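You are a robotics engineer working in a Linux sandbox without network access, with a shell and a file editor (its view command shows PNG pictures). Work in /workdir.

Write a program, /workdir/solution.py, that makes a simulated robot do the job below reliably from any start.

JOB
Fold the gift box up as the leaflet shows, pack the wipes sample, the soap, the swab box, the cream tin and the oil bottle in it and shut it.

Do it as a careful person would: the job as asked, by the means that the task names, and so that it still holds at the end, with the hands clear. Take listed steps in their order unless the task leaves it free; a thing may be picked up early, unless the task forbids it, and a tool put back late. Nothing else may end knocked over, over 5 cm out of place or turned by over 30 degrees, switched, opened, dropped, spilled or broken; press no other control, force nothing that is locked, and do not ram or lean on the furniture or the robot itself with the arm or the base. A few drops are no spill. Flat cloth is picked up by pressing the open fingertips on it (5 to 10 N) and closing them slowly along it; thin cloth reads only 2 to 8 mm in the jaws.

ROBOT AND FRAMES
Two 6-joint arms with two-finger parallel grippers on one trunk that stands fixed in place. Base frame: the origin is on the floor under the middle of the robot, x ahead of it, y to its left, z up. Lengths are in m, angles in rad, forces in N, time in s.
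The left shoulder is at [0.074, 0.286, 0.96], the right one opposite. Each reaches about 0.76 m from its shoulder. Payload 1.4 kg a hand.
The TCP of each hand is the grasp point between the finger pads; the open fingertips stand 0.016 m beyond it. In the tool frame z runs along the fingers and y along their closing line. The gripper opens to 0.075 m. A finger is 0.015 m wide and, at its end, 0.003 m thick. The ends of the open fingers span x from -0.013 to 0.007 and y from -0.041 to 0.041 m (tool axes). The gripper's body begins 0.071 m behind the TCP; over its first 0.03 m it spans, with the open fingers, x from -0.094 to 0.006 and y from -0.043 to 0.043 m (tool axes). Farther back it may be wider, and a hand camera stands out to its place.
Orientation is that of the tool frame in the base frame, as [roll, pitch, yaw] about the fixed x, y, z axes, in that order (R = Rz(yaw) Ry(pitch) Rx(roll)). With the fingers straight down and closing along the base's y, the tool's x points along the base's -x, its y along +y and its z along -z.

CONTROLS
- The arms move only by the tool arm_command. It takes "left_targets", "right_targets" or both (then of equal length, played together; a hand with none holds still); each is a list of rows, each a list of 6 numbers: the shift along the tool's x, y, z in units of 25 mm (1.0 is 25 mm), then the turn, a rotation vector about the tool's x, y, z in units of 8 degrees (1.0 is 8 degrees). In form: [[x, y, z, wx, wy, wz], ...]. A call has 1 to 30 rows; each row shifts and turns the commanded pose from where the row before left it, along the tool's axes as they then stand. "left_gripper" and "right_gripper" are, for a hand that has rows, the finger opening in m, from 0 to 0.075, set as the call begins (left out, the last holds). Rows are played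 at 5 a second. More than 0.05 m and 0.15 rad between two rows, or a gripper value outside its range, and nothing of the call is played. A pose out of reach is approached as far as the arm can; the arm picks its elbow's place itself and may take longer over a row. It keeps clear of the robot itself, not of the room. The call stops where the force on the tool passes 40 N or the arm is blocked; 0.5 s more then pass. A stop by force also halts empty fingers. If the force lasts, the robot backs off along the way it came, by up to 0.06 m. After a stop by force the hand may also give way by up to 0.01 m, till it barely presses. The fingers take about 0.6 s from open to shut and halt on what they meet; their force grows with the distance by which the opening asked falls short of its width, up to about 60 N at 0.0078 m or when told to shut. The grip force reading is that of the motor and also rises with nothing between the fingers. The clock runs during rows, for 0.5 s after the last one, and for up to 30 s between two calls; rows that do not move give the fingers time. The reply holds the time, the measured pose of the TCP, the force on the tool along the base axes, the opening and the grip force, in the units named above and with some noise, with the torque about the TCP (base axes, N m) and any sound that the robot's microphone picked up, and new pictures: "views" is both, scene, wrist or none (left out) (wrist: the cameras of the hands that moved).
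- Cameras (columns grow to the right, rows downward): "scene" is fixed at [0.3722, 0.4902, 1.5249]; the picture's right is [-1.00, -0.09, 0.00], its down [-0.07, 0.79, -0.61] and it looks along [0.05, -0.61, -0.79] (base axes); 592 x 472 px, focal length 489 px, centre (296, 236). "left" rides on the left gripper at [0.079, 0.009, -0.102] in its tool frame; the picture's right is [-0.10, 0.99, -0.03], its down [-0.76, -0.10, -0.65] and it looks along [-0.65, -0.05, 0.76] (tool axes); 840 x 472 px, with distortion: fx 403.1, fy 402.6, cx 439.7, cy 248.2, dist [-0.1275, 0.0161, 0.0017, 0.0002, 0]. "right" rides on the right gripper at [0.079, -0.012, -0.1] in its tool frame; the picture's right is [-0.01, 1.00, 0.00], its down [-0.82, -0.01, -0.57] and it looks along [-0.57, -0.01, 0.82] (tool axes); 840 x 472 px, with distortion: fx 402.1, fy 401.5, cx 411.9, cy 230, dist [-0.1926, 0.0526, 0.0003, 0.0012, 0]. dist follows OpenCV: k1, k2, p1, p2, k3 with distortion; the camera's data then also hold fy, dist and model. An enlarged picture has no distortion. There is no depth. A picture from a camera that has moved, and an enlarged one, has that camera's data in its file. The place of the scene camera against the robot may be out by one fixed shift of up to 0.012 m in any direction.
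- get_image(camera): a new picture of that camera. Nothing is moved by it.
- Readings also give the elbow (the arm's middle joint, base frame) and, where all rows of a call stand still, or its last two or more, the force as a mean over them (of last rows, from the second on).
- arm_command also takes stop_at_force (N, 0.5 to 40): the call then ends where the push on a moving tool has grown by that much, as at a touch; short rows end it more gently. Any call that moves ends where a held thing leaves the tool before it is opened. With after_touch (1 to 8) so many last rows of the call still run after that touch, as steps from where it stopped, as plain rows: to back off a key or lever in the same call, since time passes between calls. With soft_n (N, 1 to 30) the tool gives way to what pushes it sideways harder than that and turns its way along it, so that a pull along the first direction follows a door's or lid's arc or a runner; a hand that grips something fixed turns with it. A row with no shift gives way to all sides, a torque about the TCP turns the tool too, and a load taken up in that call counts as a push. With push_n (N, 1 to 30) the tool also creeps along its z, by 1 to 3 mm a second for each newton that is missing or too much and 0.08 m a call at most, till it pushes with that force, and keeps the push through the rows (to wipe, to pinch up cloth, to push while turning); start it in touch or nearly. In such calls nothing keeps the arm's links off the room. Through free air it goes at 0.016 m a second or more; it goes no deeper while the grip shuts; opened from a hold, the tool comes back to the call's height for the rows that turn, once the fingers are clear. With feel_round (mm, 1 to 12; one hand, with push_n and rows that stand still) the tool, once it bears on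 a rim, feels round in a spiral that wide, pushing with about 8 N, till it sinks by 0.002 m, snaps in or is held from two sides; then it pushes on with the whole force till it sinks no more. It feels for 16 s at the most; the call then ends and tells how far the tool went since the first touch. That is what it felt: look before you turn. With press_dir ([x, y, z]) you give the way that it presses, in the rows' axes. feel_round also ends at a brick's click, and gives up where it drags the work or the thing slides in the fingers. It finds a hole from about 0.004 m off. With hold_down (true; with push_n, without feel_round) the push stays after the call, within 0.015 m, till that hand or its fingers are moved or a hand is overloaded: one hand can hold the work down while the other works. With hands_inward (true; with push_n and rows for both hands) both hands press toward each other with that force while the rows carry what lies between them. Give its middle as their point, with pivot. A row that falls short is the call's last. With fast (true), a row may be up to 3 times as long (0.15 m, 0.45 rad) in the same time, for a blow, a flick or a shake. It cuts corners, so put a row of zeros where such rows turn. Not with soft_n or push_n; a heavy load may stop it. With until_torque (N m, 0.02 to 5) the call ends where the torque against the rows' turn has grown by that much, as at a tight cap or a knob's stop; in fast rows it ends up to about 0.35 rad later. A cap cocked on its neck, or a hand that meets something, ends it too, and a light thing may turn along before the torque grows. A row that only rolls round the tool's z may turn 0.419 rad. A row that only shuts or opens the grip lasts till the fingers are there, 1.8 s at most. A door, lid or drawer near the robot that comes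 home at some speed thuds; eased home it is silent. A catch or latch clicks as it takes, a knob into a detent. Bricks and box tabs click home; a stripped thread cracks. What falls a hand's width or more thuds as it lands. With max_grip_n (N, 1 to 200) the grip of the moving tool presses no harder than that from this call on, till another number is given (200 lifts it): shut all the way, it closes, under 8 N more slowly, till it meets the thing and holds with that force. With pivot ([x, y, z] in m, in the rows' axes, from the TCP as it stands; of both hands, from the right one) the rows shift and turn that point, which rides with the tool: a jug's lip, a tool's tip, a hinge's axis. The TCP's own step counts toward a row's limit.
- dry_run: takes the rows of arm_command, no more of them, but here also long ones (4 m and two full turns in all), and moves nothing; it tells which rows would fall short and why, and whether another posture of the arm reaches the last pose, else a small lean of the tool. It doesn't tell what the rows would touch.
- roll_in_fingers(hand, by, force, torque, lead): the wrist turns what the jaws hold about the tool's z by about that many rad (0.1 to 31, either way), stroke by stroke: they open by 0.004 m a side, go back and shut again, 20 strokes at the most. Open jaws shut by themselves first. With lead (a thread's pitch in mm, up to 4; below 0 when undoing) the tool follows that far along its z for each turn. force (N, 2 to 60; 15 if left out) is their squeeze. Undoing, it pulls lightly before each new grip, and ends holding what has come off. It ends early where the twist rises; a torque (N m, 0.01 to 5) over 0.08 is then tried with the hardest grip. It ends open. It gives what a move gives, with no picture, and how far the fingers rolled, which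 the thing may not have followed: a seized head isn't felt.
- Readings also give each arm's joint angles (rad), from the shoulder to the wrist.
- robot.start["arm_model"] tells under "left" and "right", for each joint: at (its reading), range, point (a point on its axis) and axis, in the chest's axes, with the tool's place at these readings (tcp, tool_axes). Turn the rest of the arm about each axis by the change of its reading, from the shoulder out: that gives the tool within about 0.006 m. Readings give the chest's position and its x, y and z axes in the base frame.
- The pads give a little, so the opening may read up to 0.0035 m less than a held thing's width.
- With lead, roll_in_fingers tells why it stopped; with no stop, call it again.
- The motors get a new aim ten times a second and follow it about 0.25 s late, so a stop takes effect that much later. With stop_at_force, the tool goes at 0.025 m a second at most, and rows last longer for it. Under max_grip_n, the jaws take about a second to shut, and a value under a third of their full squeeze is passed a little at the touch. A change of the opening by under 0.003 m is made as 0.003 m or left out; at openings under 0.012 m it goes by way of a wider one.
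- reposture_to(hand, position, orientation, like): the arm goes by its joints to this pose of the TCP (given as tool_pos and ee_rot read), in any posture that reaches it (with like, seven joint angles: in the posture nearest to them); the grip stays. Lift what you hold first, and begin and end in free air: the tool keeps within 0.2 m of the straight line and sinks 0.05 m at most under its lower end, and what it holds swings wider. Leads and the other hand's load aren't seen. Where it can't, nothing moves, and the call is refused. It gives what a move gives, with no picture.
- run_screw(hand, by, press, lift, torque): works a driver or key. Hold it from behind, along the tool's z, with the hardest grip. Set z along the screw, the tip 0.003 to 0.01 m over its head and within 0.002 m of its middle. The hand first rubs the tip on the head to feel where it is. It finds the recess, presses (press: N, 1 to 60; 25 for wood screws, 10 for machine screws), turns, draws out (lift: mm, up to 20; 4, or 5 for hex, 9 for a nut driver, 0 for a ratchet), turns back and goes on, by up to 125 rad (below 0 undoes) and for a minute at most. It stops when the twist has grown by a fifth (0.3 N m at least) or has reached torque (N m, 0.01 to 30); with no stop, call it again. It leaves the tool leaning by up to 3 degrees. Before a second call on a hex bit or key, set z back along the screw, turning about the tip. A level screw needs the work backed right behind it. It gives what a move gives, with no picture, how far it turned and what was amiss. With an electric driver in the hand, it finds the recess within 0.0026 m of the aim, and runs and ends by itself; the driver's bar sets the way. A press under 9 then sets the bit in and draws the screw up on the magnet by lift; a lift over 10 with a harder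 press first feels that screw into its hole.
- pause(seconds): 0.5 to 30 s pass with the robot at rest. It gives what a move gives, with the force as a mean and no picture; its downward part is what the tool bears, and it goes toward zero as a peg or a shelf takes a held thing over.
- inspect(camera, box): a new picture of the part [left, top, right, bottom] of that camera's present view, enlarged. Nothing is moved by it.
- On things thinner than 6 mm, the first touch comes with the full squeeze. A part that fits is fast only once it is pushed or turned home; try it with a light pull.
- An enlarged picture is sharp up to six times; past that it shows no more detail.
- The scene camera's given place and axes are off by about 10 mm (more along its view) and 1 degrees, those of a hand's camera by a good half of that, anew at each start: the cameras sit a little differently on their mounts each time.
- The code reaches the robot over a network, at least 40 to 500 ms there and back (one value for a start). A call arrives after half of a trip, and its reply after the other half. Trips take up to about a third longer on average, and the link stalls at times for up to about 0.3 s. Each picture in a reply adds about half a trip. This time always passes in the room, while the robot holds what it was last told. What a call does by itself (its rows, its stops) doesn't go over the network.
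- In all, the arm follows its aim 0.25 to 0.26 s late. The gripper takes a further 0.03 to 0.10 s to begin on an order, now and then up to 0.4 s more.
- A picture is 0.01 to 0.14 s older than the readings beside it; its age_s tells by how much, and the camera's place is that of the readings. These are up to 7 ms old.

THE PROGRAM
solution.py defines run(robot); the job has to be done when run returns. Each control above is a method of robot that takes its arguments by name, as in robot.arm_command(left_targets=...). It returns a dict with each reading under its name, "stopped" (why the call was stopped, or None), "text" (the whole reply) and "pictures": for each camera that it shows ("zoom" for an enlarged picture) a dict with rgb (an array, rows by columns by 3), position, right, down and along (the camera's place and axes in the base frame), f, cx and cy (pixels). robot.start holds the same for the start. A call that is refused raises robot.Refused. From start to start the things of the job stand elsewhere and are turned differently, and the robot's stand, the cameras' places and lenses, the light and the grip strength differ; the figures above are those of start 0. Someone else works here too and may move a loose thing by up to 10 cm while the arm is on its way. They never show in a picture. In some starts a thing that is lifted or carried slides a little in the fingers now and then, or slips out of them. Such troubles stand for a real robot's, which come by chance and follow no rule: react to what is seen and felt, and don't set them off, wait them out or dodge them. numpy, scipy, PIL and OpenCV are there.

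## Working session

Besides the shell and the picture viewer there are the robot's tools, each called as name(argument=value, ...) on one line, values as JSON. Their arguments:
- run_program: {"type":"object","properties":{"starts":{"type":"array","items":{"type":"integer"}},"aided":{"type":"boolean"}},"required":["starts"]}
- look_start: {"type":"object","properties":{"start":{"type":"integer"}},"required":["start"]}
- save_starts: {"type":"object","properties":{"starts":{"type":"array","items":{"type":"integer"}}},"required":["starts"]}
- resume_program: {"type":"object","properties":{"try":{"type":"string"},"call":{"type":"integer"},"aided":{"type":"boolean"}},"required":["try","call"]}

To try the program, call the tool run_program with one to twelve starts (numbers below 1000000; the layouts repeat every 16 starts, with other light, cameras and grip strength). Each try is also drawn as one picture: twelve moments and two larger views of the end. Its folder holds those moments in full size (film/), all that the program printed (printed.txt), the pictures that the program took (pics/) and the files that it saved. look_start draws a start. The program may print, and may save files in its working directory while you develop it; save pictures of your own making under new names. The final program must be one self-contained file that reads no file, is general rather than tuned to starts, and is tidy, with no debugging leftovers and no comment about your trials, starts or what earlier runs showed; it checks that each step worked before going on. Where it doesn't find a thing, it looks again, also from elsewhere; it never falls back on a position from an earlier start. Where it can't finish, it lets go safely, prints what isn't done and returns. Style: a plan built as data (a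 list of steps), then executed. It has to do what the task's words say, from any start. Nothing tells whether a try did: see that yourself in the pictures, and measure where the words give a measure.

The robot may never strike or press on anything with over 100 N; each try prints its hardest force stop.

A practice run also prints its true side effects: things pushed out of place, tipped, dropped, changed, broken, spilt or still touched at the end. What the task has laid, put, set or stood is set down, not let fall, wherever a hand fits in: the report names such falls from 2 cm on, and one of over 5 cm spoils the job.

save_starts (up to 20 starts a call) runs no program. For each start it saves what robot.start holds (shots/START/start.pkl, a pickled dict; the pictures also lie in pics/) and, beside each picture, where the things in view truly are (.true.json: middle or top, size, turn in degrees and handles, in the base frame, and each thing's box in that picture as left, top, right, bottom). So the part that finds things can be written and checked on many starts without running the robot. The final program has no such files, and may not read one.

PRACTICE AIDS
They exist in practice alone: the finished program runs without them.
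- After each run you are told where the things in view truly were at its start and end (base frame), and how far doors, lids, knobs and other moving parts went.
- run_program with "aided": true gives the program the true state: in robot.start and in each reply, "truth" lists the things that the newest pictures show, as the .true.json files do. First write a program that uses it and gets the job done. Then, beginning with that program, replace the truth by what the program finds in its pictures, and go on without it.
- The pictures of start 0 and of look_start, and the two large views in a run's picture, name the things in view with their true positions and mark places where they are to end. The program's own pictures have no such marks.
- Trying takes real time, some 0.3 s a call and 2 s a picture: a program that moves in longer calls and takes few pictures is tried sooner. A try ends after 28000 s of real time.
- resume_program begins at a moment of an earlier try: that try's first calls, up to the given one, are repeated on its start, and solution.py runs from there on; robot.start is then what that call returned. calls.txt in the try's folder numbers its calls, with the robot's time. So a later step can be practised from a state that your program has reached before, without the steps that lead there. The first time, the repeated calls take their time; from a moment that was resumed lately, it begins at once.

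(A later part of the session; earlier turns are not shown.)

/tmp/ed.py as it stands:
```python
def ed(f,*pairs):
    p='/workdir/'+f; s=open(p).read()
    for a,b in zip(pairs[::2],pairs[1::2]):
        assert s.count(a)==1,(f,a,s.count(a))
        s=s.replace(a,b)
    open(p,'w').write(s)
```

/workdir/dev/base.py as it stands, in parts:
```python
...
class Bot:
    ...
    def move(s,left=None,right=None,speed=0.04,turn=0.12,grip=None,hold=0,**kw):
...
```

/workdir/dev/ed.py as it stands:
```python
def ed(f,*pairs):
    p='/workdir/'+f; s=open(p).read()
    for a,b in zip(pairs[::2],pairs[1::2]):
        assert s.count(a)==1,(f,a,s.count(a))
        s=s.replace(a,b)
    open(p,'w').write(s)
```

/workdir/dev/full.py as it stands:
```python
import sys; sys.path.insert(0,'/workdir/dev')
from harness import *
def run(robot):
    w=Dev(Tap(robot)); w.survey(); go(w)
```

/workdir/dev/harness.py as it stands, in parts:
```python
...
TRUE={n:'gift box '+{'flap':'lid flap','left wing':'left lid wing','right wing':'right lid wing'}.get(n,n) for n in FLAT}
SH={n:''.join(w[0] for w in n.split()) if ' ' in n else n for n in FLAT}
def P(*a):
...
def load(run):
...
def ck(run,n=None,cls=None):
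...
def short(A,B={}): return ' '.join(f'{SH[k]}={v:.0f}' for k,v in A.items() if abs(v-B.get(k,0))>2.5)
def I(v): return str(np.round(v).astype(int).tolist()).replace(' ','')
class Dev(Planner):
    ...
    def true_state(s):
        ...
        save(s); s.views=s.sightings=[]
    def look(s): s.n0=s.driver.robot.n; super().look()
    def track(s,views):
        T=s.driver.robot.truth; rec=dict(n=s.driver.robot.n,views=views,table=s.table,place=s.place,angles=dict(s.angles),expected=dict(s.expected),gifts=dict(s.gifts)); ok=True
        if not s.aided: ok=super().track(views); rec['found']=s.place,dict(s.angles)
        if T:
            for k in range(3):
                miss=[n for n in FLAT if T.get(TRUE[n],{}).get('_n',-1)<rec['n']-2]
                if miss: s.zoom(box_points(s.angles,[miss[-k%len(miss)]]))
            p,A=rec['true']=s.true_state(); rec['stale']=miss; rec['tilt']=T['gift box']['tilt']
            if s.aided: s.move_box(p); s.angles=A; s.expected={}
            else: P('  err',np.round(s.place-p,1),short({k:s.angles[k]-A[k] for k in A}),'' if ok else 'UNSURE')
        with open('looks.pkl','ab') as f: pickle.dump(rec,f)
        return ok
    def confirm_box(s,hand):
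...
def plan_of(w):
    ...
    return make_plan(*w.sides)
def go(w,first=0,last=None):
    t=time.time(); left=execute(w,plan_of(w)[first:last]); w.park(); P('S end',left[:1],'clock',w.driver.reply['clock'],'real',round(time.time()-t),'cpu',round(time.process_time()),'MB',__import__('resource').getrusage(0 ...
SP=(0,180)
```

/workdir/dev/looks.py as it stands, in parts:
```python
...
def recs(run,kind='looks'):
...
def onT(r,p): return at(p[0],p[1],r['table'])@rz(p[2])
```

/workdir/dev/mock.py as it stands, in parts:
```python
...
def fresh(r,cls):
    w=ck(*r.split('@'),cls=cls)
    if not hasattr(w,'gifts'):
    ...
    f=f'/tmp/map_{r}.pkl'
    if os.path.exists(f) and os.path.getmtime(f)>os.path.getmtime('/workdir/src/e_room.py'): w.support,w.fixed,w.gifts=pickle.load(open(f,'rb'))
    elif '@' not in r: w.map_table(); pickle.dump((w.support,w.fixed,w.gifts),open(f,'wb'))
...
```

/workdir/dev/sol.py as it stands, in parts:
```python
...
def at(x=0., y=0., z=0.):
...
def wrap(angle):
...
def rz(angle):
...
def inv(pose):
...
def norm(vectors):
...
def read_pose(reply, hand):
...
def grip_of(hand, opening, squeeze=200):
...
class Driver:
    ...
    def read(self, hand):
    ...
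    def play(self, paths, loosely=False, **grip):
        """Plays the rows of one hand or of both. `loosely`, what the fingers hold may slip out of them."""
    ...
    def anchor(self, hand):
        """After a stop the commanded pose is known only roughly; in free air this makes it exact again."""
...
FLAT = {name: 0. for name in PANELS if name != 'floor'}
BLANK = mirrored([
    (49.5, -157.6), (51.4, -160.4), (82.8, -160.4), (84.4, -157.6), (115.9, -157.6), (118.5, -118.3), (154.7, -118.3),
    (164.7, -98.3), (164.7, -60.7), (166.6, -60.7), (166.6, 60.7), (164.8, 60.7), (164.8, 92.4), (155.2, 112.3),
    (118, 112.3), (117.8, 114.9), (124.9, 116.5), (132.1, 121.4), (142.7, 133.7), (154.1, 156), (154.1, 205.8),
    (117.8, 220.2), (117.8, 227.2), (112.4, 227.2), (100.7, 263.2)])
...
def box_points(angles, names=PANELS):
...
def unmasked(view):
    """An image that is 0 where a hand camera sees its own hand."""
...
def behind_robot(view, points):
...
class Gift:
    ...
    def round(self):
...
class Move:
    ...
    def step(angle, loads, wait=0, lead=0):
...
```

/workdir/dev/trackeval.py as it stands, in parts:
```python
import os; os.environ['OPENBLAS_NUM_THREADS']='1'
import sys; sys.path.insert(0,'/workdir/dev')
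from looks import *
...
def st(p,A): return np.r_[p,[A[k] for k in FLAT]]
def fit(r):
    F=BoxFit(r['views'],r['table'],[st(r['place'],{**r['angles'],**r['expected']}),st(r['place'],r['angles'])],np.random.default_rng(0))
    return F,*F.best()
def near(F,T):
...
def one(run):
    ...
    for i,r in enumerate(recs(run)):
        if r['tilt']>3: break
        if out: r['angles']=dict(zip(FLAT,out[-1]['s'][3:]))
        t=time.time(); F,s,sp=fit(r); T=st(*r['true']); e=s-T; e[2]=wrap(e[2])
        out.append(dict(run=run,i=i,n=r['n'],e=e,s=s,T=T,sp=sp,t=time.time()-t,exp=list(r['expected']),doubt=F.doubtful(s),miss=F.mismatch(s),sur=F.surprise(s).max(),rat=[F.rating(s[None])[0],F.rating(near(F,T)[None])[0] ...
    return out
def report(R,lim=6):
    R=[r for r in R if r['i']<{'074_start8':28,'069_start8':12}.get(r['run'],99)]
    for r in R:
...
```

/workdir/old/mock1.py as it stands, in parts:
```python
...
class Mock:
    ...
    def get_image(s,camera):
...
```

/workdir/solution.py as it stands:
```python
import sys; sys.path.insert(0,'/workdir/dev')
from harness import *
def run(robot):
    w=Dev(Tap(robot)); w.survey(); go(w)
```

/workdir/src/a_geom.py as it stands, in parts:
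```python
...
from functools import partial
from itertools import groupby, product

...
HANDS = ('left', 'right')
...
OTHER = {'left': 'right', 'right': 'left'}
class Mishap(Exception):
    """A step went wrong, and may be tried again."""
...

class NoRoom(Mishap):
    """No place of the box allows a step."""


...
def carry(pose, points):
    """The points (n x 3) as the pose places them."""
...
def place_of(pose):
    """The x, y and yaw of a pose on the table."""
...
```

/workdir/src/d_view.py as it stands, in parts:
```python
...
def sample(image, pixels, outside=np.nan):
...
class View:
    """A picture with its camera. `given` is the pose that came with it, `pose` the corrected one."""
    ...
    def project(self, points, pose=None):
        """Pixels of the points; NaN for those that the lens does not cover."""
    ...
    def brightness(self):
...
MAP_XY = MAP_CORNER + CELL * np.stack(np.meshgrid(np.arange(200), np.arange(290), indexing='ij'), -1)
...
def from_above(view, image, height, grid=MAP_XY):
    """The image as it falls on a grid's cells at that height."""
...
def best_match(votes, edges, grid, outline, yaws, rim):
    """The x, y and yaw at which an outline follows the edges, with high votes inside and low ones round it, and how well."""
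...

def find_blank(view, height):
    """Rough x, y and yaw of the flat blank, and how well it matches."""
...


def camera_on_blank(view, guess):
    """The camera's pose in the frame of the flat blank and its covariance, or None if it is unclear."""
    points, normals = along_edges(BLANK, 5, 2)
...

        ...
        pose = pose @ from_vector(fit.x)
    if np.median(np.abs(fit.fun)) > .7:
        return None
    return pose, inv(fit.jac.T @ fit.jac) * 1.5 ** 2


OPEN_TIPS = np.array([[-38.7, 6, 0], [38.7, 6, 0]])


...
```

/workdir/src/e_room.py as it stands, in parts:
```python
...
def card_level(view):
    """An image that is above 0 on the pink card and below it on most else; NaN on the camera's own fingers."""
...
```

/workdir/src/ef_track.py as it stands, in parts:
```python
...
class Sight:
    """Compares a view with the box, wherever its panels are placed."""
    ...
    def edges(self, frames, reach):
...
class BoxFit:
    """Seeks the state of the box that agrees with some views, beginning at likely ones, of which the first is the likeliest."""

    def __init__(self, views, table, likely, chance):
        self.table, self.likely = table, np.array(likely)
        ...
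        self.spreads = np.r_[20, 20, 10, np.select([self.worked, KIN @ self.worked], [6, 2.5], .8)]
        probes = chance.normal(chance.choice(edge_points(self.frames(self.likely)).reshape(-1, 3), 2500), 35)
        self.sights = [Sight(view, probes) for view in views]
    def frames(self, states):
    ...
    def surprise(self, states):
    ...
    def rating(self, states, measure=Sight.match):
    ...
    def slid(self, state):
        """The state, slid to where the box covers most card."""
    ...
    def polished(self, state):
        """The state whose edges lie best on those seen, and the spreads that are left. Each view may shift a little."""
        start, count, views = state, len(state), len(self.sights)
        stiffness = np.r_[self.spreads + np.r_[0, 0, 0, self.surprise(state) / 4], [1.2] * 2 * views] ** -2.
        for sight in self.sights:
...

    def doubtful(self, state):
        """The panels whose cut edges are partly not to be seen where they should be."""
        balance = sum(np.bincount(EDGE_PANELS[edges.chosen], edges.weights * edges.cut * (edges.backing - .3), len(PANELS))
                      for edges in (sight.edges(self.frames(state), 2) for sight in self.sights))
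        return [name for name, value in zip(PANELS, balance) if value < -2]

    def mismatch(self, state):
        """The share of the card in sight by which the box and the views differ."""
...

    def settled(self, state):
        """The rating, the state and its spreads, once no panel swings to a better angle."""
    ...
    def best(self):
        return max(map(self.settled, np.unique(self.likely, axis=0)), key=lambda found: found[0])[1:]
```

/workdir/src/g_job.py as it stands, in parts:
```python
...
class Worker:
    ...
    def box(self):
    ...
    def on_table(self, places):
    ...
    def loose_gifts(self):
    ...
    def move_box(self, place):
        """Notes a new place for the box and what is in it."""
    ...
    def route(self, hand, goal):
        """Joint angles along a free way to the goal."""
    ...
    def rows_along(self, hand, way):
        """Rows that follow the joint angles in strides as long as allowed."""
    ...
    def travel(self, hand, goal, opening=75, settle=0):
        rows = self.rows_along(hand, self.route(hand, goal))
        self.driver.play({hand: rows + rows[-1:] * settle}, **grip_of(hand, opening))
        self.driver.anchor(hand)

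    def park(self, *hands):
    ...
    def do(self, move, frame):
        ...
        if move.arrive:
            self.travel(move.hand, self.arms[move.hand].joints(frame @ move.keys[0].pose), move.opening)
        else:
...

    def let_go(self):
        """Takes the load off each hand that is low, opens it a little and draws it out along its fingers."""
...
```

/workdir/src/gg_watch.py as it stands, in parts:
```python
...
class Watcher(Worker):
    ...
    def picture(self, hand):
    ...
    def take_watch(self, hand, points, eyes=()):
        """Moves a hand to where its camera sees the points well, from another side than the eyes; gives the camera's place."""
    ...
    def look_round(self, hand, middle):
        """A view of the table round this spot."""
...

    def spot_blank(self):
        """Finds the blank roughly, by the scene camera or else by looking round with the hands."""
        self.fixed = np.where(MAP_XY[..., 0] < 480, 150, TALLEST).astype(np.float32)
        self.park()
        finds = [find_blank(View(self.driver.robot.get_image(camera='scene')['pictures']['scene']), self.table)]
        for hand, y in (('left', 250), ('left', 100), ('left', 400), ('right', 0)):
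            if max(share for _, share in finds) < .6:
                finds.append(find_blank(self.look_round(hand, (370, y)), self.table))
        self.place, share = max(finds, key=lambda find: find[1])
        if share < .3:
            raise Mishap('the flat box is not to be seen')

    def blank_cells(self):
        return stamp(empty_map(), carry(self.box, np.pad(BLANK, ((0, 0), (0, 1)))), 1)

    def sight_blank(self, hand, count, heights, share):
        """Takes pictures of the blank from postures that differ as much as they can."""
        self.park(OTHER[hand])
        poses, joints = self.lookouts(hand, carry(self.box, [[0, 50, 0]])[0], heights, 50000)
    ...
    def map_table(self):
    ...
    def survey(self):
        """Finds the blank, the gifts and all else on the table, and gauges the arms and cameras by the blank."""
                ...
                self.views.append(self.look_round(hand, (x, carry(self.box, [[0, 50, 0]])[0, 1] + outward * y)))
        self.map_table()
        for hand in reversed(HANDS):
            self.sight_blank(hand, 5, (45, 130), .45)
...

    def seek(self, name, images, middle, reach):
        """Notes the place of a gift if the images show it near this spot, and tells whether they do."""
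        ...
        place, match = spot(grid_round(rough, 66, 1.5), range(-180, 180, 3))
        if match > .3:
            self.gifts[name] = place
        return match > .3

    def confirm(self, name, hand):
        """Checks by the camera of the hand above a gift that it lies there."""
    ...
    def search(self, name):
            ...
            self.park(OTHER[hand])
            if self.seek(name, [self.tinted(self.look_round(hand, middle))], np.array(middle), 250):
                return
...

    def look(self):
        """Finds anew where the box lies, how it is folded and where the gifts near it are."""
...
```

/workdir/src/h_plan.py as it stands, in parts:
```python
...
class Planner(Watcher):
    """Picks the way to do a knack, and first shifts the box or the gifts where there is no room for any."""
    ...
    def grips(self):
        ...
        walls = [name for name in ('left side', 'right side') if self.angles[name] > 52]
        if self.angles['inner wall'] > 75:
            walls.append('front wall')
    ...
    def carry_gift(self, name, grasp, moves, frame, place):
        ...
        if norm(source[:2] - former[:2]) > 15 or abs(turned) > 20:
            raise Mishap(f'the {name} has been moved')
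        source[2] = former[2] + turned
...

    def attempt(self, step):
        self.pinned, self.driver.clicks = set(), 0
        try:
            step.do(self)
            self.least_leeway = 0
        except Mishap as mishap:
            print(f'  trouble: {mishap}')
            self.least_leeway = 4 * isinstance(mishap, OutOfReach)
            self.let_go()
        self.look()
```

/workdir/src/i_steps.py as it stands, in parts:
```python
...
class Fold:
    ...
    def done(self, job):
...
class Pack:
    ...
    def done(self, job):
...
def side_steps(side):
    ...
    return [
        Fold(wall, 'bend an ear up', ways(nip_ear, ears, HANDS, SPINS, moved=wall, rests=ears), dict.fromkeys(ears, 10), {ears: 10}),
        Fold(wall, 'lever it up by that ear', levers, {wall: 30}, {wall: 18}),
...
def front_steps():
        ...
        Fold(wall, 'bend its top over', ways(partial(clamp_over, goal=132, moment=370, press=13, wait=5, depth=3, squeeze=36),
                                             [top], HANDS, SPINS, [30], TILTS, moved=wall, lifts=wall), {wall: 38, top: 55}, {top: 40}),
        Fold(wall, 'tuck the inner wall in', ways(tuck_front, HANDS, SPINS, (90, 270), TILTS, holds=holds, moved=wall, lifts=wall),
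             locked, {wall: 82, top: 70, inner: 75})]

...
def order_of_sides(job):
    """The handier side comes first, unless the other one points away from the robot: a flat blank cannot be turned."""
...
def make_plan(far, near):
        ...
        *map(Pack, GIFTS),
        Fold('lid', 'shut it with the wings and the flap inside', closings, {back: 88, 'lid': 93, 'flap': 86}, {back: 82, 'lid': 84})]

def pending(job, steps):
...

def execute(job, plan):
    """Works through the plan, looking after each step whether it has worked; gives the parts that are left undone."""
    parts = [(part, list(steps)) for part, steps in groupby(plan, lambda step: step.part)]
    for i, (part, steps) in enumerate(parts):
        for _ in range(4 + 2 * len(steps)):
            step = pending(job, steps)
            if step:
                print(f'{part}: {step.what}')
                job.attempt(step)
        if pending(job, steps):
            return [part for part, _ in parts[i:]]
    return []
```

View /tmp/a.png

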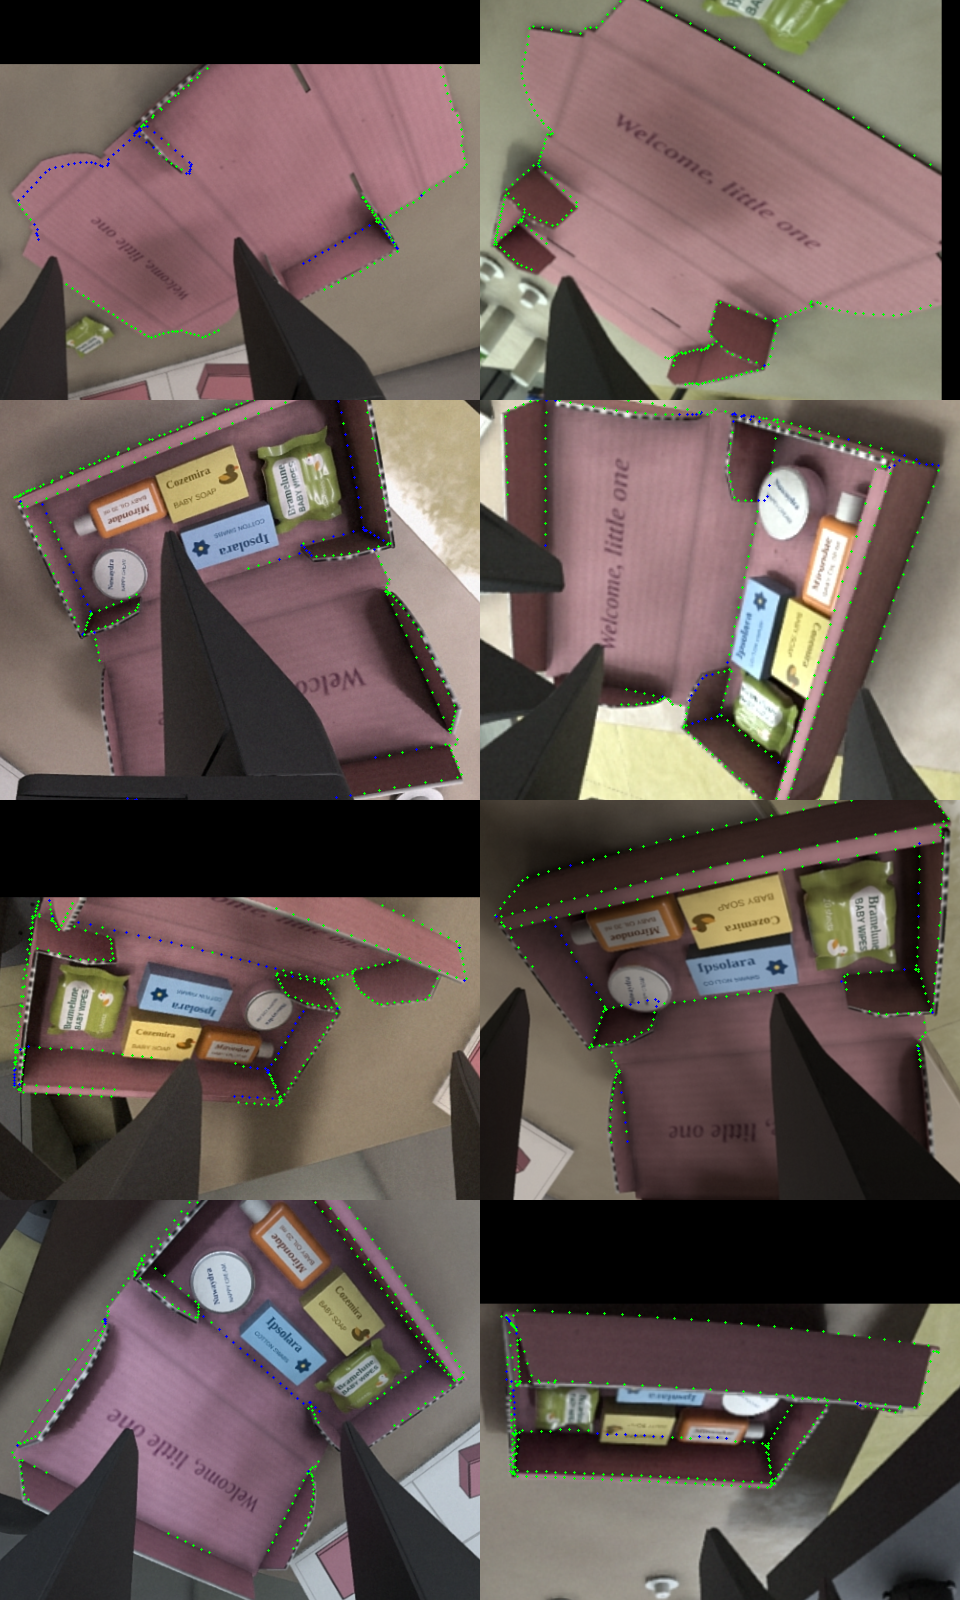

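```bash
cd /workdir && cat > /tmp/e.py <<'E'
import sys; sys.path.insert(0,'/workdir/dev')
from ed import ed
s=open('/workdir/src/ef_track.py').read()
a=s.index("    def mismatch"); b=s.index("    def settled")
s=s[:a]+'''    def agreement(self, state):
        """1 where all edges in sight are to be seen, -1 where none are."""
        weights, backing = map(np.concatenate, zip(*(
            (edges.weights * np.where(edges.cut, 1, .3), edges.backing) for edges in self.edges(state))))
        return weights @ backing / (weights.sum() + 3)

'''+s[b:]
s+='''
    def roughly(self):
        """The place, far around the likely ones and at any yaw, where the box covers most card."""
        moves = np.pad(list(product(range(-160, 161, 40), range(-160, 161, 40), range(-180, 180, 20))), ((0, 0), (0, len(FLAT))))
        states = self.likely.mean(0) + moves
        states = np.array([self.slid(state) for state in states[np.argsort(-self.rating(states, Sight.overlap))[:10]]])
        return states[self.rating(states, Sight.overlap).argmax(), :3]
'''
open('/workdir/src/ef_track.py','w').write(s)
ed('src/ef_track.py',"likely, chance):","likely, chance, scatter=35):","2500), 35)","2500), scatter)","[1.2] * 2","[2.5] * 2",
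'''    def doubtful(self''','''    def edges(self, state):
        return [sight.edges(self.frames(state), 2) for sight in self.sights]

    def doubtful(self''',"for edges in (sight.edges(self.frames(state), 2) for sight in self.sights))","for edges in self.edges(state))")
ed('dev/trackeval.py',"miss=F.mismatch(s)","miss=F.agreement(s)","if r['tilt']>3: break","if r['tilt']>3 or i>={'074_start8':28,'069_start8':12}.get(run,99): break")
E
python /tmp/e.py; dev/build; cat > dev/hovereval.py <<'E'
from trackeval import *
out=[]
for d in sorted(glob.glob('/workdir/runs/07[14]*/hovers.pkl')):
    run=d.split('/')[3]
    for i,r in enumerate(recs(run,'hovers')):
        if run=='074_start8' and i>24 or run=='074_start5' and i>9: break
        T=st(r['place'],r['angles']); F=BoxFit(r['views'],r['table'],[T],np.random.default_rng(0)); F.spreads[:3]=3,3,.5
        s,sp=F.polished(T); a=F.agreement(s); n=F.edges(s)[0].weights.sum()
        s2=F.slid(s); g=np.diff(F.rating(np.array([s,s2]),Sight.overlap))[0]
        tip=np.r_[r['views'][0].read[:3,3],1]; e=(onT(r,s)@inv(onT(r,T))@tip-tip)[:2]
        rs=[]
        for k in range(3):
            ang=np.random.uniform(0,360); M=T+np.r_[25*cos(ang),25*sin(ang),np.zeros(15)]; F=BoxFit(r['views'],r['table'],[M],np.random.default_rng(0)); F.spreads[:3]=3,3,.5
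            m,_=F.polished(M); rs+=[F.agreement(m),np.diff(F.rating(np.array([m,F.slid(m)]),Sight.overlap))[0],norm((m-M)[:2])]
        out.append((run+':%d'%i,[norm(e),a,n,g,*rs]))
A=np.array([o[1] for o in out]); np.set_printoptions(precision=2); print(len(A)); print(np.percentile(A[:,:7],[0,1,5,50,90,95,99,100],0)); pickle.dump(out,open('/tmp/hov.pkl','wb'))
for j,sg in ((0,-1),(1,1),(3,-1)): print([(out[i][0],A[i,:4].round(1).tolist()) for i in np.argsort(sg*A[:,j])[:5]])
E
cd dev; python hovereval.py; python - <<'E'
from trackeval import *
r=list(recs('071_start1'))[10]
t=time.time(); F=BoxFit(r['views'],r['table'],[st(r['place'],{**r['angles'],**r['expected']}),st(r['place'],r['angles'])],np.random.default_rng(0),100); print(F.roughly(),r['true'][0],time.time()-t)
E
```

```text
508
[[  0.08  -0.35  42.8    0.    -0.93   4.74   0.  ]
 [  0.22   0.54  53.33   0.    -0.88  15.61   0.  ]
 [  0.46   0.67  74.61   0.    -0.81  22.33   0.42]
 [  1.74   0.89 132.46   1.8   -0.27  79.63   3.82]
 [  3.53   0.96 184.75   9.86   0.36 129.58   7.51]
 [  4.28   0.97 201.37  12.6    0.48 147.91   8.64]
 [  5.48   0.98 229.92  19.62   0.68 172.49  11.19]
 [  8.68   0.98 254.92  56.54   0.83 240.16  13.42]]
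[('074_start5:8', [8.7, -0.2, 112.4, 56.5]), ('074_start12:3', [7.4, 1.0, 124.8, 13.5]), ('074_start5:9', [7.3, -0.3, 114.3, 45.3]), ('074_start12:4', [6.8, 1.0, 126.1, 8.8]), ('071_start14:1', [5.9, 1.0, 126.1, 3.0])]
[('074_start5:9', [7.3, -0.3, 114.3, 45.3]), ('074_start5:8', [8.7, -0.2, 112.4, 56.5]), ('071_start9:18', [3.4, 0.2, 131.4, 5.4]), ('071_start9:14', [1.5, 0.3, 125.5, 10.9]), ('071_start1:39', [2.2, 0.5, 102.9, 3.7])]
[('074_start5:8', [8.7, -0.2, 112.4, 56.5]), ('074_start5:9', [7.3, -0.3, 114.3, 45.3]), ('071_start1:37', [3.9, 0.9, 240.8, 31.9]), ('071_start1:38', [2.5, 0.9, 232.7, 24.8]), ('071_start4:22', [0.7, 0.9, 91.2, 22.1])]
[ 329.8  331.8 -138.7] [ 331.2  330.9 -138.6] 0.9591975212097168
```

```bash
cd /workdir && cat > /tmp/e.py <<'E'
import sys; sys.path.insert(0,'/workdir/dev')
from ed import ed
s=open('/workdir/src/d_view.py').read()
a=s.index("def find_blank"); b=s.index("def camera_on_blank")
open('/workdir/src/d_view.py','w').write(s[:a]+s[b:])
open('/workdir/src/e_room.py','a').write('''

def find_blank(views, table):
    """Rough x, y and yaw of the flat blank, and how well it matches. Dark things may stand in front of it."""
    votes = []
    for view in views:
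        card, light = (from_above(view, image, table) for image in (card_level(view), view.brightness()))
        lit = light > np.nanpercentile(np.append(light, 0), 80) - .55
        votes.append(np.nan_to_num(np.clip(card / .1, -1, 1)) * (lit | (card > .1)))
    votes = np.sum(votes, 0) / np.maximum(np.abs(votes).sum(0), 1)
    return best_match(2 * votes, 0 * votes, MAP_XY, BLANK, range(-180, 180, 3), 20)
''')
E
python /tmp/e.py; dev/build; cat > dev/blankeval.py <<'E'
import sys; sys.path.insert(0,'/workdir/dev')
from harness import *
seen=set()
for f in sorted(glob.glob('/workdir/runs/0[67]*/log.pkl'))[::-1]:
    run=f.split('/')[3]; k=run.split('_')[1]
    if k in seen: continue
    L=[]
    with open(f,'rb') as g:
        try:
            for _ in range(22): L.append(pickle.load(g))
        except EOFError: continue
    if L[0]['n']: continue
    seen.add(k); V=[]; H=[]; T={}
    for e in L:
        for t in e['r'].get('truth') or []: T[t['name']]=t
        if 'left_tool_pos' in e['r']: last=e['r']
        for c,p in e['r']['pictures'].items():
            p=dict(p,rgb=cv2.imdecode(p['rgb'],1))
            if c=='scene': V.append(View(p))
            elif e['n']==0: H.append(View(p,c,read_pose(last,c)))
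    b=T['gift box']; o=[]
    for views in (V[:1],V[1:2],V,V+H):
        p,m=find_blank(views,740.); o.append(f"{m:.2f} {I(np.r_[p[:2]-np.array(b['centre'][:2])*1000,wrap(p[2]-b['yaw'])]):16}")
    print(f'{k:8}',*o)
E
python dev/blankeval.py
```

```text
start8   0.78 [20,9,0]         0.77 [20,9,0]         0.81 [20,9,0]         0.76 [20,9,0]        
start6   0.84 [10,-2,1]        0.35 [10,-2,1]        0.78 [10,-2,1]        0.71 [10,-2,1]       
start5   0.75 [-4,-1,0]        0.90 [-4,-1,0]        0.90 [-4,-1,0]        0.81 [-4,-1,0]       
start3   0.61 [14,9,-2]        0.39 [154,44,-128]    0.61 [14,9,1]         0.59 [9,9,1]         
start15  0.91 [-4,3,0]         0.91 [-4,3,0]         0.92 [-4,3,0]         0.83 [-9,8,0]        
start13  0.58 [14,-16,-1]      0.24 [124,4,77]       0.50 [14,-16,-1]      0.50 [24,24,92]      
start12  0.90 [-23,18,1]       0.60 [-18,23,1]       0.89 [-23,18,1]       0.74 [-23,18,1]      
start0   0.82 [-4,4,0]         0.84 [-4,4,0]         0.85 [-4,4,0]         0.81 [-4,4,0]        
start9   0.48 [8,36,9]         0.59 [8,51,18]        0.60 [13,61,39]       0.59 [13,56,39]      
start7   0.76 [28,-38,1]       0.58 [158,-58,133]    0.74 [28,-38,1]       0.64 [28,-38,1]      
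start4   0.65 [19,16,-1]       0.73 [19,21,-1]       0.74 [19,21,-1]       0.68 [19,16,-1]      
start2   0.80 [-2,8,2]         0.81 [-2,13,2]        0.82 [-2,8,2]         0.72 [3,8,2]         
start14  0.81 [18,-15,1]       0.87 [18,-15,1]       0.88 [18,-15,1]       0.84 [18,-10,1]      
start10  0.83 [10,-29,2]       0.83 [10,-29,2]       0.83 [10,-29,2]       0.68 [10,-24,2]      
start1   0.90 [6,5,2]          0.44 [11,5,-1]        0.88 [6,5,2]          0.88 [1,5,2]         
start11  0.83 [15,7,2]         0.32 [-10,112,179]    0.76 [15,7,2]         0.73 [0,2,-1]        
```

```bash
cd /workdir && cat > /tmp/e.py <<'E'
import sys; sys.path.insert(0,'/workdir/dev')
from ed import ed
ed('src/d_view.py','''    if np.median(np.abs(fit.fun)) > .7:
        return None
''','''    shown = sample(unmasked(view), view.project(points, pose), 0).sum()
    SH.append((np.abs(fit.fun[:-6]) < 1.5).sum() / shown)
    if np.median(np.abs(fit.fun)) > .7:
        return None
''','OPEN_TIPS = np','SH = []\nOPEN_TIPS = np')
E
python /tmp/e.py; dev/build; cat > /tmp/t.py <<'E'
import sys; sys.path.insert(0,'/workdir/dev')
from harness import *
for run in ('074_start13','071_start9','074_start6','074_start3','071_start7','074_start12'):
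    w=ck(run,cls=Dev); o=[]
    for v in w.views:
        sol.SH.clear(); f=camera_on_blank(v,inv(w.box)@v.pose); a=f'{sol.SH[0]*100:.0f}' if f else '-'
        v.pose=v.given; p,m=find_blank([v],740.); sol.SH.clear(); f=camera_on_blank(v,inv(at(p[0],p[1],740)@rz(p[2]))@v.pose)
        ref=w.place if '13' not in run else ck('071_start13',cls=Dev).place
        o.append(a+'/'+('R' if abs(wrap(p[2]-ref[2]))<12 and norm((p-ref)[:2])<60 else 'w')+f'{m*10:.0f}'+(f':{sol.SH[0]*100:.0f}' if f else ''))
    print(run,*o)
E
python /tmp/t.py
```

```text
074_start13 -/w4 -/R3:106 -/w3 68/R4:90 -/w3 -/w4:82 -/w4:83 -/w2 -/w6 -/w5 -/w4 -/w3 -/w5:89 -/w5 -/w2 -/w2:57 -/w5 -/w4 49/w4:43 42/w4 26/w4 -/R4:102 -/R4:69 -/w2:24 -/w3 -/w2
071_start9 74/w3:32 91/w4 118/w4 120/w4 87/R4:86 104/R3:104 113/w2:34 -/w1 62/w5:31 56/w4 46/w5 73/w5 62/w5 93/w5 123/w3 209/w2:25 -/R5 144/R2:144 100/w5 86/R3:75 73/w4 97/w3 80/w3 98/w4:51 116/w2:116 77/R3:78
074_start6 104/R6:104 107/R7:107 133/w4 107/R6:107 99/R5:99 88/w3 87/w3 97/w2 96/w4:44 108/w5 112/w6 113/w6:36 106/w5 107/w6 97/w6 97/w5 95/w4 104/w4:34 130/w4 151/w3:29 90/w5:23 100/R4:101 89/R4:89 91/w5:91 95/R6:95 95/w5
074_start3 73/R6:73 93/R5:93 100/R5:100 90/R6:90 98/R6:98 85/R2:84 81/R3:77 95/w1 85/w5:85 74/R6:74 87/R5:87 93/R5:92 103/R4:102 239/R4:238 120/w4:36 109/w3 132/R4:132 71/w3 100/R4:101 106/R4:106 118/R3:118 85/R4:85 89/R4:90 77/w4:21 105/w3:23 97/w6
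071_start7 118/w4 103/w5:38 149/w5 126/w4 95/R6:95 196/w2 95/R4:95 98/R3:98 98/w5:98 101/w5:41 146/R4:146 108/w5:43 94/w6 101/w5 115/R4:90 78/w3 94/w5:45 102/w5:46 101/w4:58 87/w4 162/w4 94/R4:94 97/w4:95 96/w3 109/w4:67 110/w4
074_start12 142/R5:143 98/w6 122/w5:122 95/R6:95 114/R6:114 94/R2:94 -/w1 -/w1 100/R7:100 112/R8:112 117/R4:117 105/w6 128/R6:128 96/R6:95 144/R4:143 120/R6:121 96/w5:50 100/R6:100 94/R5:94 91/w6:50 104/R5:104 102/w4 96/w4 97/w6 97/w5:29 90/w6
```

```bash
cd /workdir && cat > /tmp/e.py <<'E'
import sys; sys.path.insert(0,'/workdir/dev')
from ed import ed
ed('src/d_view.py','''    shown = sample(unmasked(view), view.project(points, pose), 0).sum()
    SH.append((np.abs(fit.fun[:-6]) < 1.5).sum() / shown)
    if np.median(np.abs(fit.fun)) > .7:
        return None
''','''    shown = sample(unmasked(view), view.project(points, pose), 0) * ~behind_robot(view, carry(view.pose @ inv(pose), points))
    if np.median(np.abs(fit.fun)) > .7 or shown[good] @ (np.abs(fit.fun[:-6]) < 1.5) < max(.66 * shown.sum(), least):
        return None
''','SH = []\nOPEN_TIPS = np','OPEN_TIPS = np','def camera_on_blank(view, guess):','def camera_on_blank(view, guess, least=30):',
'or None if it is unclear."""','or None unless that many points of its outline fit."""')
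s=open('/workdir/src/gg_watch.py').read()
a=s.index("    def spot_blank"); b=s.index("    def blank_cells")
s=s[:a]+'''    def spot_blank(self):
        """Finds the blank by the scene camera or else by looking round, and makes sure of it by a hand camera."""
        self.place, self.fixed = None, np.where(MAP_XY[..., 0] < 480, 150, TALLEST).astype(np.float32)
        self.park()
        views = [View(reply['pictures']['scene']) for reply in (self.driver.robot.start, self.driver.robot.get_image(camera='scene'))]
        for hand, y in product(HANDS, (None, 250, None, 100, 400)):
            guess, _ = find_blank(views, self.table)
            self.park(OTHER[hand])
            view = self.look_round(hand, (370, y) if y else carry(self.on_table(guess), [[0, 50, 0]])[0, :2])
            views.append(view)
            for veer, place in product((0, -20, 20, -40, 40), (guess, find_blank([view], self.table)[0])):
                found = camera_on_blank(view, inv(self.on_table(place) @ at(y=50) @ rz(veer) @ at(y=-50)) @ view.pose, 90)
                if found:
                    self.place = place_of(view.pose @ inv(found[0]))
                    return
        raise Mishap('the flat box is not to be seen')

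'''+s[b:]
a=s.index("    def look(self)")
s=s[:a]+'''    def box_fit(self, views, place, scatter=35):
        likely = [np.r_[place, [angles[name] for name in FLAT]] for angles in ({**self.angles, **self.expected}, self.angles)]
        return BoxFit(views, self.table, likely, self.chance, scatter)

    def track(self, views):
        """Notes where the views show the box. Gives its angles, how well it agrees with the views, and whether that is beyond doubt."""
        found = self.box_fit(views, self.place).best()
        if found[0] < .45:
            found = max(found, self.box_fit(views, self.box_fit(views, self.place, 100).roughly()).best(), key=lambda fit: fit[0])
        agreement, state, sure = found
        if agreement > 0:
            self.move_box(state[:3])
        return dict(zip(FLAT, state[3:])), agreement, sure

    def confirm_box(self, hand):
        """Checks by the camera of the hand above the box that it lies there, and corrects its place for that hand."""
        fit = self.box_fit([self.picture(hand)], self.place)
        fit.spreads[:3] = 4, 4, .7
        states = np.array([fit.polished(state)[0] for state in (fit.slid(fit.likely[0]), fit.likely[0])])
        state = states[fit.rating(states).argmax()]
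        if norm((state[:3] - self.place) * [1, 1, 2]) > 14:
            raise Moved('the box has been moved')
        if fit.agreement(state) > .5:
            self.move_box(state[:3])

    def look(self):
        """Finds anew where the box lies, how it is folded and where the gifts near it are."""
        angles = {**self.angles, **self.expected}
        points = np.r_[self.chance.choice(box_points(angles), 35), self.chance.choice(box_points(angles, self.expected or PANELS), 25)]
        views, eyes = [], []
        for turn in range(4):
            for hand in sorted(HANDS, key=lambda hand: self.driver.read(hand)[2, 3]):
                eyes.append(self.take_watch(hand, carry(self.box, points), eyes))
            views = views[-2:] + [self.picture(hand) for hand in HANDS]
            angles, agreement, sure = self.track(views)
            if agreement > .45 and (sure or turn):
                break
        if agreement < .1:
            raise Lost('the box does not lie on the table as it should')
        self.angles, self.expected = angles, {}
        images = list(map(self.tinted, views))
        for name in self.loose_gifts():
            former = self.gifts[name]
            if self.seek(name, images, former, 150, .42) and norm((self.gifts[name] - former)[:2]) < 15:
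                self.gifts[name] = former
'''
open('/workdir/src/gg_watch.py','w').write(s)
ed('src/gg_watch.py','images, middle, reach):','images, middle, reach, least=.3):','''        if match > .3:
            self.gifts[name] = place
        return match > .3''','''        if match > least:
            self.gifts[name] = place
        return match > least''','np.array(middle), 250):','np.array(middle), 250, .4):',
'''        self.map_table()
        for hand in reversed''','''        if min(sum(view.hand == hand for view, _, _ in self.sightings) for hand in HANDS) < 2:
            raise Mishap('the flat box has not been seen well enough')
        self.map_table()
        for hand in reversed''')
ed('src/a_geom.py','''class NoRoom(''','''class Moved(Mishap):
    """A thing no longer lay where the hand was bound for."""


class Lost(Exception):
    """The job cannot go on."""


class NoRoom(''')
ed('src/ef_track.py','''        return max(map(self.settled, np.unique(self.likely, axis=0)), key=lambda found: found[0])[1:]
''','''        """How well the best state agrees with the views, that state, and whether all in it is plain to see and no surprise."""
        _, state, _ = max(map(self.settled, np.unique(self.likely, axis=0)), key=lambda found: found[0])
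        state, spreads = self.polished(state)
        return self.agreement(state), state, self.surprise(state).max() < 9 and not self.doubtful(state) and min(spreads[3:][self.worked], default=0) < 3
''')
ed('src/h_plan.py',"raise Mishap(f'the {name} has been moved')","raise Moved(f'the {name} has been moved')",
'''    def attempt(self, step):
        self.pinned, self.driver.clicks = set(), 0
        try:
            step.do(self)
            self.least_leeway = 0
        except Mishap as mishap:
            print(f'  trouble: {mishap}')
            self.least_leeway = 4 * isinstance(mishap, OutOfReach)
            self.let_go()
        self.look()
''','''    def attempt(self, step):
        self.pinned, self.driver.clicks = set(), 0
        try:
            step.do(self)
            self.least_leeway = 0
        except Mishap as mishap:
            print(f'  trouble: {mishap}')
            self.least_leeway = 4 * isinstance(mishap, OutOfReach)
            self.let_go()
        self.look()
''')
ed('src/g_job.py','''        rows = self.rows_along(hand, self.route(hand, goal))
        self.driver.play({hand: rows + rows[-1:] * settle}, **grip_of(hand, opening))
        self.driver.anchor(hand)
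''','''        rows = self.rows_along(hand, self.route(hand, goal))
        self.driver.play({hand: rows + rows[-1:] * settle}, **grip_of(hand, opening))
        self.driver.anchor(hand)
''',"move.keys[0].pose), move.opening)","move.keys[0].pose), move.opening, 1)")
ed('dev/trackeval.py',"    return F,*F.best()","    a,s,F.sure=F.best(); return F,s,F.polished(s)[1]","doubt=F.doubtful(s)","sure=F.sure,doubt=F.doubtful(s)")
E
python /tmp/e.py; dev/build; grep -h "^T" runs/07[14]*/out.txt | cut -c1-110 | sed 's/[0-9.]\+/N/g' | sort | uniq -c | sort -rn; grep -l Traceback runs/07[14]*/printed.txt
```

```text
     45 T   trouble: the fingers do not hold what they should
     10 T   trouble: there is no room for it
      6 T   trouble: the cream tin cannot be got at
      5 T   trouble: a move ended early (stopped in row N (right hand): the held thing left the tool; the commanded po
      2 T   trouble: the wipes sample has been moved
      2 T   trouble: the oil bottle is not where it should be
      2 T   trouble: the cream tin is not where it should be
      2 T   trouble: a move ended early (stopped in row N (right hand): the force on the tool passed its limit at N N
      2 T   trouble: a move ended early (left hand out of reach, approached as far as the arm can)
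      1 T   trouble: the swab box is not where it should be
      1 T   trouble: the swab box is not to be found
      1 T   trouble: a move ended early (stopped in row N (right hand): the force on the tool passed its limit at N 
      1 T   trouble: a move ended early (stopped in row N (left hand): the held thing left the tool; the commanded po
      1 T   trouble: a move ended early (stopped in row N (left hand): the force on the tool passed its limit at N N 
```

```bash
cd /workdir && cat > /tmp/e.py <<'E'
import sys; sys.path.insert(0,'/workdir/dev')
from ed import ed
ed('src/a_geom.py','''class Moved(Mishap):
    """A thing no longer lay where the hand was bound for."""


''','')
ed('src/gg_watch.py','raise Moved(','raise Mishap(')
ed('src/h_plan.py','raise Moved(','raise Mishap(','''            self.let_go()
        self.look()
''','''            self.let_go()
        self.persist(self.look)
''')
ed('src/g_job.py','''    def let_go(self):''','''    def persist(self, deed):
        """Tries a few times what the job cannot go on without."""
        for _ in range(3):
            try:
                return deed()
            except Mishap as mishap:
                print(f'  trouble: {mishap}')
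                self.let_go()
        raise Lost('the trouble does not go away')

    def let_go(self):''')
s=open('/workdir/src/i_steps.py').read()
s=s[:s.index('def execute')]+'''def execute(job, plan):
    """Works through the plan, looking after each step whether it has worked, and strikes out the parts that are done."""
    while plan:
        steps = list(takewhile(lambda step: step.part == plan[0].part, plan))
        for _ in range(4 + 2 * len(steps)):
            step = pending(job, steps)
            if step:
                print(f'{step.part}: {step.what}')
                job.attempt(step)
        if pending(job, steps):
            raise Lost('the step does not work')
        del plan[:len(steps)]


def run(robot):
    job, plan = Planner(robot), make_plan(*HANDS)
    try:
        job.persist(job.survey)
        plan = make_plan(*order_of_sides(job))
        execute(job, plan)
        print('The box is folded, packed and shut.')
    except Lost as reason:
        print(f'Giving up, as {reason}. Not done: {", ".join(dict.fromkeys(step.part for step in plan))}.')
    with suppress(Lost):
        job.persist(job.park)
'''
open('/workdir/src/i_steps.py','w').write(s)
ed('src/a_geom.py','import groupby, product','import product, takewhile')
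ed('src/i_steps.py',"locked, {wall: 82, top: 70, inner: 75})","locked, {wall: 80, top: 60, inner: 65})","{back: 88, 'lid': 93, 'flap': 86}, {back: 82, 'lid': 84})","{back: 88, 'lid': 95, 'flap': 86},\n             {back: 82, 'lid': 85, 'flap': 45, 'left wing': 65, 'right wing': 65})",
"{wall: 38, top: 55}, {top: 40}","{wall: 38, top: 55}, {top: 36}")
ed('src/h_plan.py',"if self.angles['inner wall'] > 75:","if min(self.angles['front wall'] - 15, self.angles['inner wall']) > 65:")
s=open('/workdir/dev/harness.py').read()
a=s.index("    def look(s)"); b=s.index("    def confirm(s")
s=s[:a]+'''    def track(s,views):
        T=s.driver.robot.truth; rec=dict(n=s.driver.robot.n,views=views,table=s.table,place=s.place,angles=dict(s.angles),expected=dict(s.expected),gifts=dict(s.gifts))
        out=A,ag,sure=super().track(views); rec['found']=s.place,A; e=''
        if T:
            p,B=rec['true']=s.true_state(); rec['stale']=[n for n in FLAT if T.get(TRUE[n],{}).get('_n',-1)<rec['n']-2]; rec['tilt']=T['gift box']['tilt']
            e=f"err {I(wrap(s.place-p))} {short({k:A[k]-B[k] for k in A if abs(A[k]-B[k])>4})}"
        P('  look',rec['n'],len(views),f'{ag:.2f}','' if sure else 'UNSURE',e)
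        with open('looks.pkl','ab') as f: pickle.dump(rec,f)
        return out
    def confirm_box(s,hand):
        p=s.place; super().confirm_box(hand); P('  hover',np.round(s.place-p,1))
'''+s[b:]
a=s.index("def go(")
s=s[:a]+'''def go(w,first=0,last=None):
    t=time.time(); plan=plan_of(w)[first:last]
    try: execute(w,plan)
    except Lost as e: P('T lost',e)
    w.park(); P('S end',[p.part for p in plan[:1]],'clock',w.driver.reply['clock'],'real',round(time.time()-t),'cpu',round(time.process_time()),'MB',__import__('resource').getrusage(0).ru_maxrss//1000)
SP=(0,180)
'''
open('/workdir/dev/harness.py','w').write(s)
ed('dev/full.py','w.survey()','w.persist(w.survey)')
E
python /tmp/e.py; dev/build; cat dev/mock.py
```

```text
"""planning only: python mock.py RUN[@call] ..."""
import sys; sys.path.insert(0,'/workdir/dev')
from harness import *
import harness
OUT=[]; sol.print=lambda t:OUT.append(t) if t.startswith('  ') else None
class Dry(Planner):
    def do(s,m,frame):
        for p in (m,m.together):
            if p: s.driver.commanded[p.hand]=s.rows_of(p,frame)[-1]
    def travel(s,hand,goal,*a,**k): s.driver.commanded[hand]=hand_pose(hand,goal)
    def look(s):
        if len(s.expected)==2 and all('ear' in k for k in s.expected):
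            h=min(HANDS,key=lambda h:s.driver.commanded[h][2,3]); y=(inv(s.box)@s.driver.commanded[h])[1,3]; s.expected={k:17 for k in s.expected if ('back' in k)==(y>0)}
        s.angles.update(s.expected); s.expected={}; s.park(); s.move_box(s.place+s.chance.normal(0,[5,5,2]))
    def confirm(s,*a): pass
    def confirm_box(s,*a): pass
    def let_go(s): raise SystemError
    def slide_for(s,*a):
        try: m,way=super().slide_for(*a)
        except Mishap as e:
            L=e.__traceback__.tb_next.tb_frame.f_locals; pl=L['places'].reshape(-1,3); fr=L['free'].ravel(); o=L['order']; idx=np.nonzero(fr)[0][::3]; good=idx[in_batches(a[0],L['frames'][idx])>1.5]
            rg=lambda p:f'{len(p)}'+(I(p.min(0))+I(p.max(0)) if len(p) else '')
            OUT.append(f" at{I(s.place)} free {fr.sum()} start grips {L['usable'].reshape(len(L['usable']),-1)[:,0]*1} reach {rg(pl[o])} good {rg(pl[good])}"); raise
        OUT.append('>'+I(place_of(way[-1]))); return m,way
    def put_aside(s,name,k,**kw): a=s.gifts[name]; super().put_aside(name,k,**kw); OUT.append(' '+name[:3]+(f'PIN{len(s.grasps(name))}'+I(a) if name in s.pinned else I(s.gifts[name][:2])))
    def uncover(s,name):
        try: return super().uncover(name)
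        except Mishap: OUT.append(f' gift{I(s.gifts[name])} box{I(s.place)} {len(s.grasps(name,s.fixed_relief()))} pin{s.pinned}'); raise
    def attempt(s,step): OUT.append('|'+SH.get(step.part,step.part[:5])); super().attempt(step)
def fresh(r,cls):
    w=ck(*r.split('@'),cls=cls)
    if not hasattr(w,'gifts'):
        w.expected={}; w.pinned=set()
        for v in w.views+list(w.lenses.values()): v.opening=75; v.cast=np.zeros(3,np.float32); v.other_arm=arm_balls(OTHER[v.hand],PARKED[OTHER[v.hand]])
    f=f'/tmp/map_{r}.pkl'
    if os.path.exists(f) and os.path.getmtime(f)>os.path.getmtime('/workdir/src/e_room.py'): w.support,w.fixed,w.gifts=pickle.load(open(f,'rb'))
    elif '@' not in r: w.map_table(); pickle.dump((w.support,w.fixed,w.gifts),open(f,'wb'))
    w.least_leeway=0
    return w
if __name__=='__main__':
  for r in sys.argv[1:]:
    w=fresh(r,Dry); w.park(); OUT[:]=[r,I(w.place)]; t=time.time()
    try: OUT.append(str(execute(w,plan_of(w))))
    except SystemError: pass
    print(''.join(OUT),f'{time.time()-t:.0f}s',__import__('resource').getrusage(0).ru_maxrss//1000,flush=True)
```

```bash
cd /workdir && sed -i 's/dict.fromkeys(ears, 10), {ears: 10}/dict.fromkeys(ears, 10), {ears: 11}/' src/i_steps.py && dev/build && cp dev/full.py solution.py && python - <<'E'
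import sys; sys.path.insert(0,'/workdir/dev')
from looks import *
w=ck('074_start15',cls=Planner)
for r in list(recs('074_start15'))[4:7]:
    w.place,w.angles,w.expected=r['place'],r['angles'],r['expected']; A,a,s=w.track(r['views']); print(short(A),a,s)
r=next(recs('074_start15','hovers')); w.place,w.angles,w.expected=r['place'],r['angles'],{}; w.picture=lambda h:r['views'][0]; w.confirm_box('left'); print(w.place-r['place'])
print([camera_on_blank(v,inv(w.box)@v.pose) is not None for v in w.views].count(True),len(w.views))
E
```

```text
rfe=14 0.8936221211272322 True
rs=27 rfe=14 0.8296280227187889 True
rs=27 rfe=14 0.7665149220526265 True
[1.9 3.  0.4]
23 26
```

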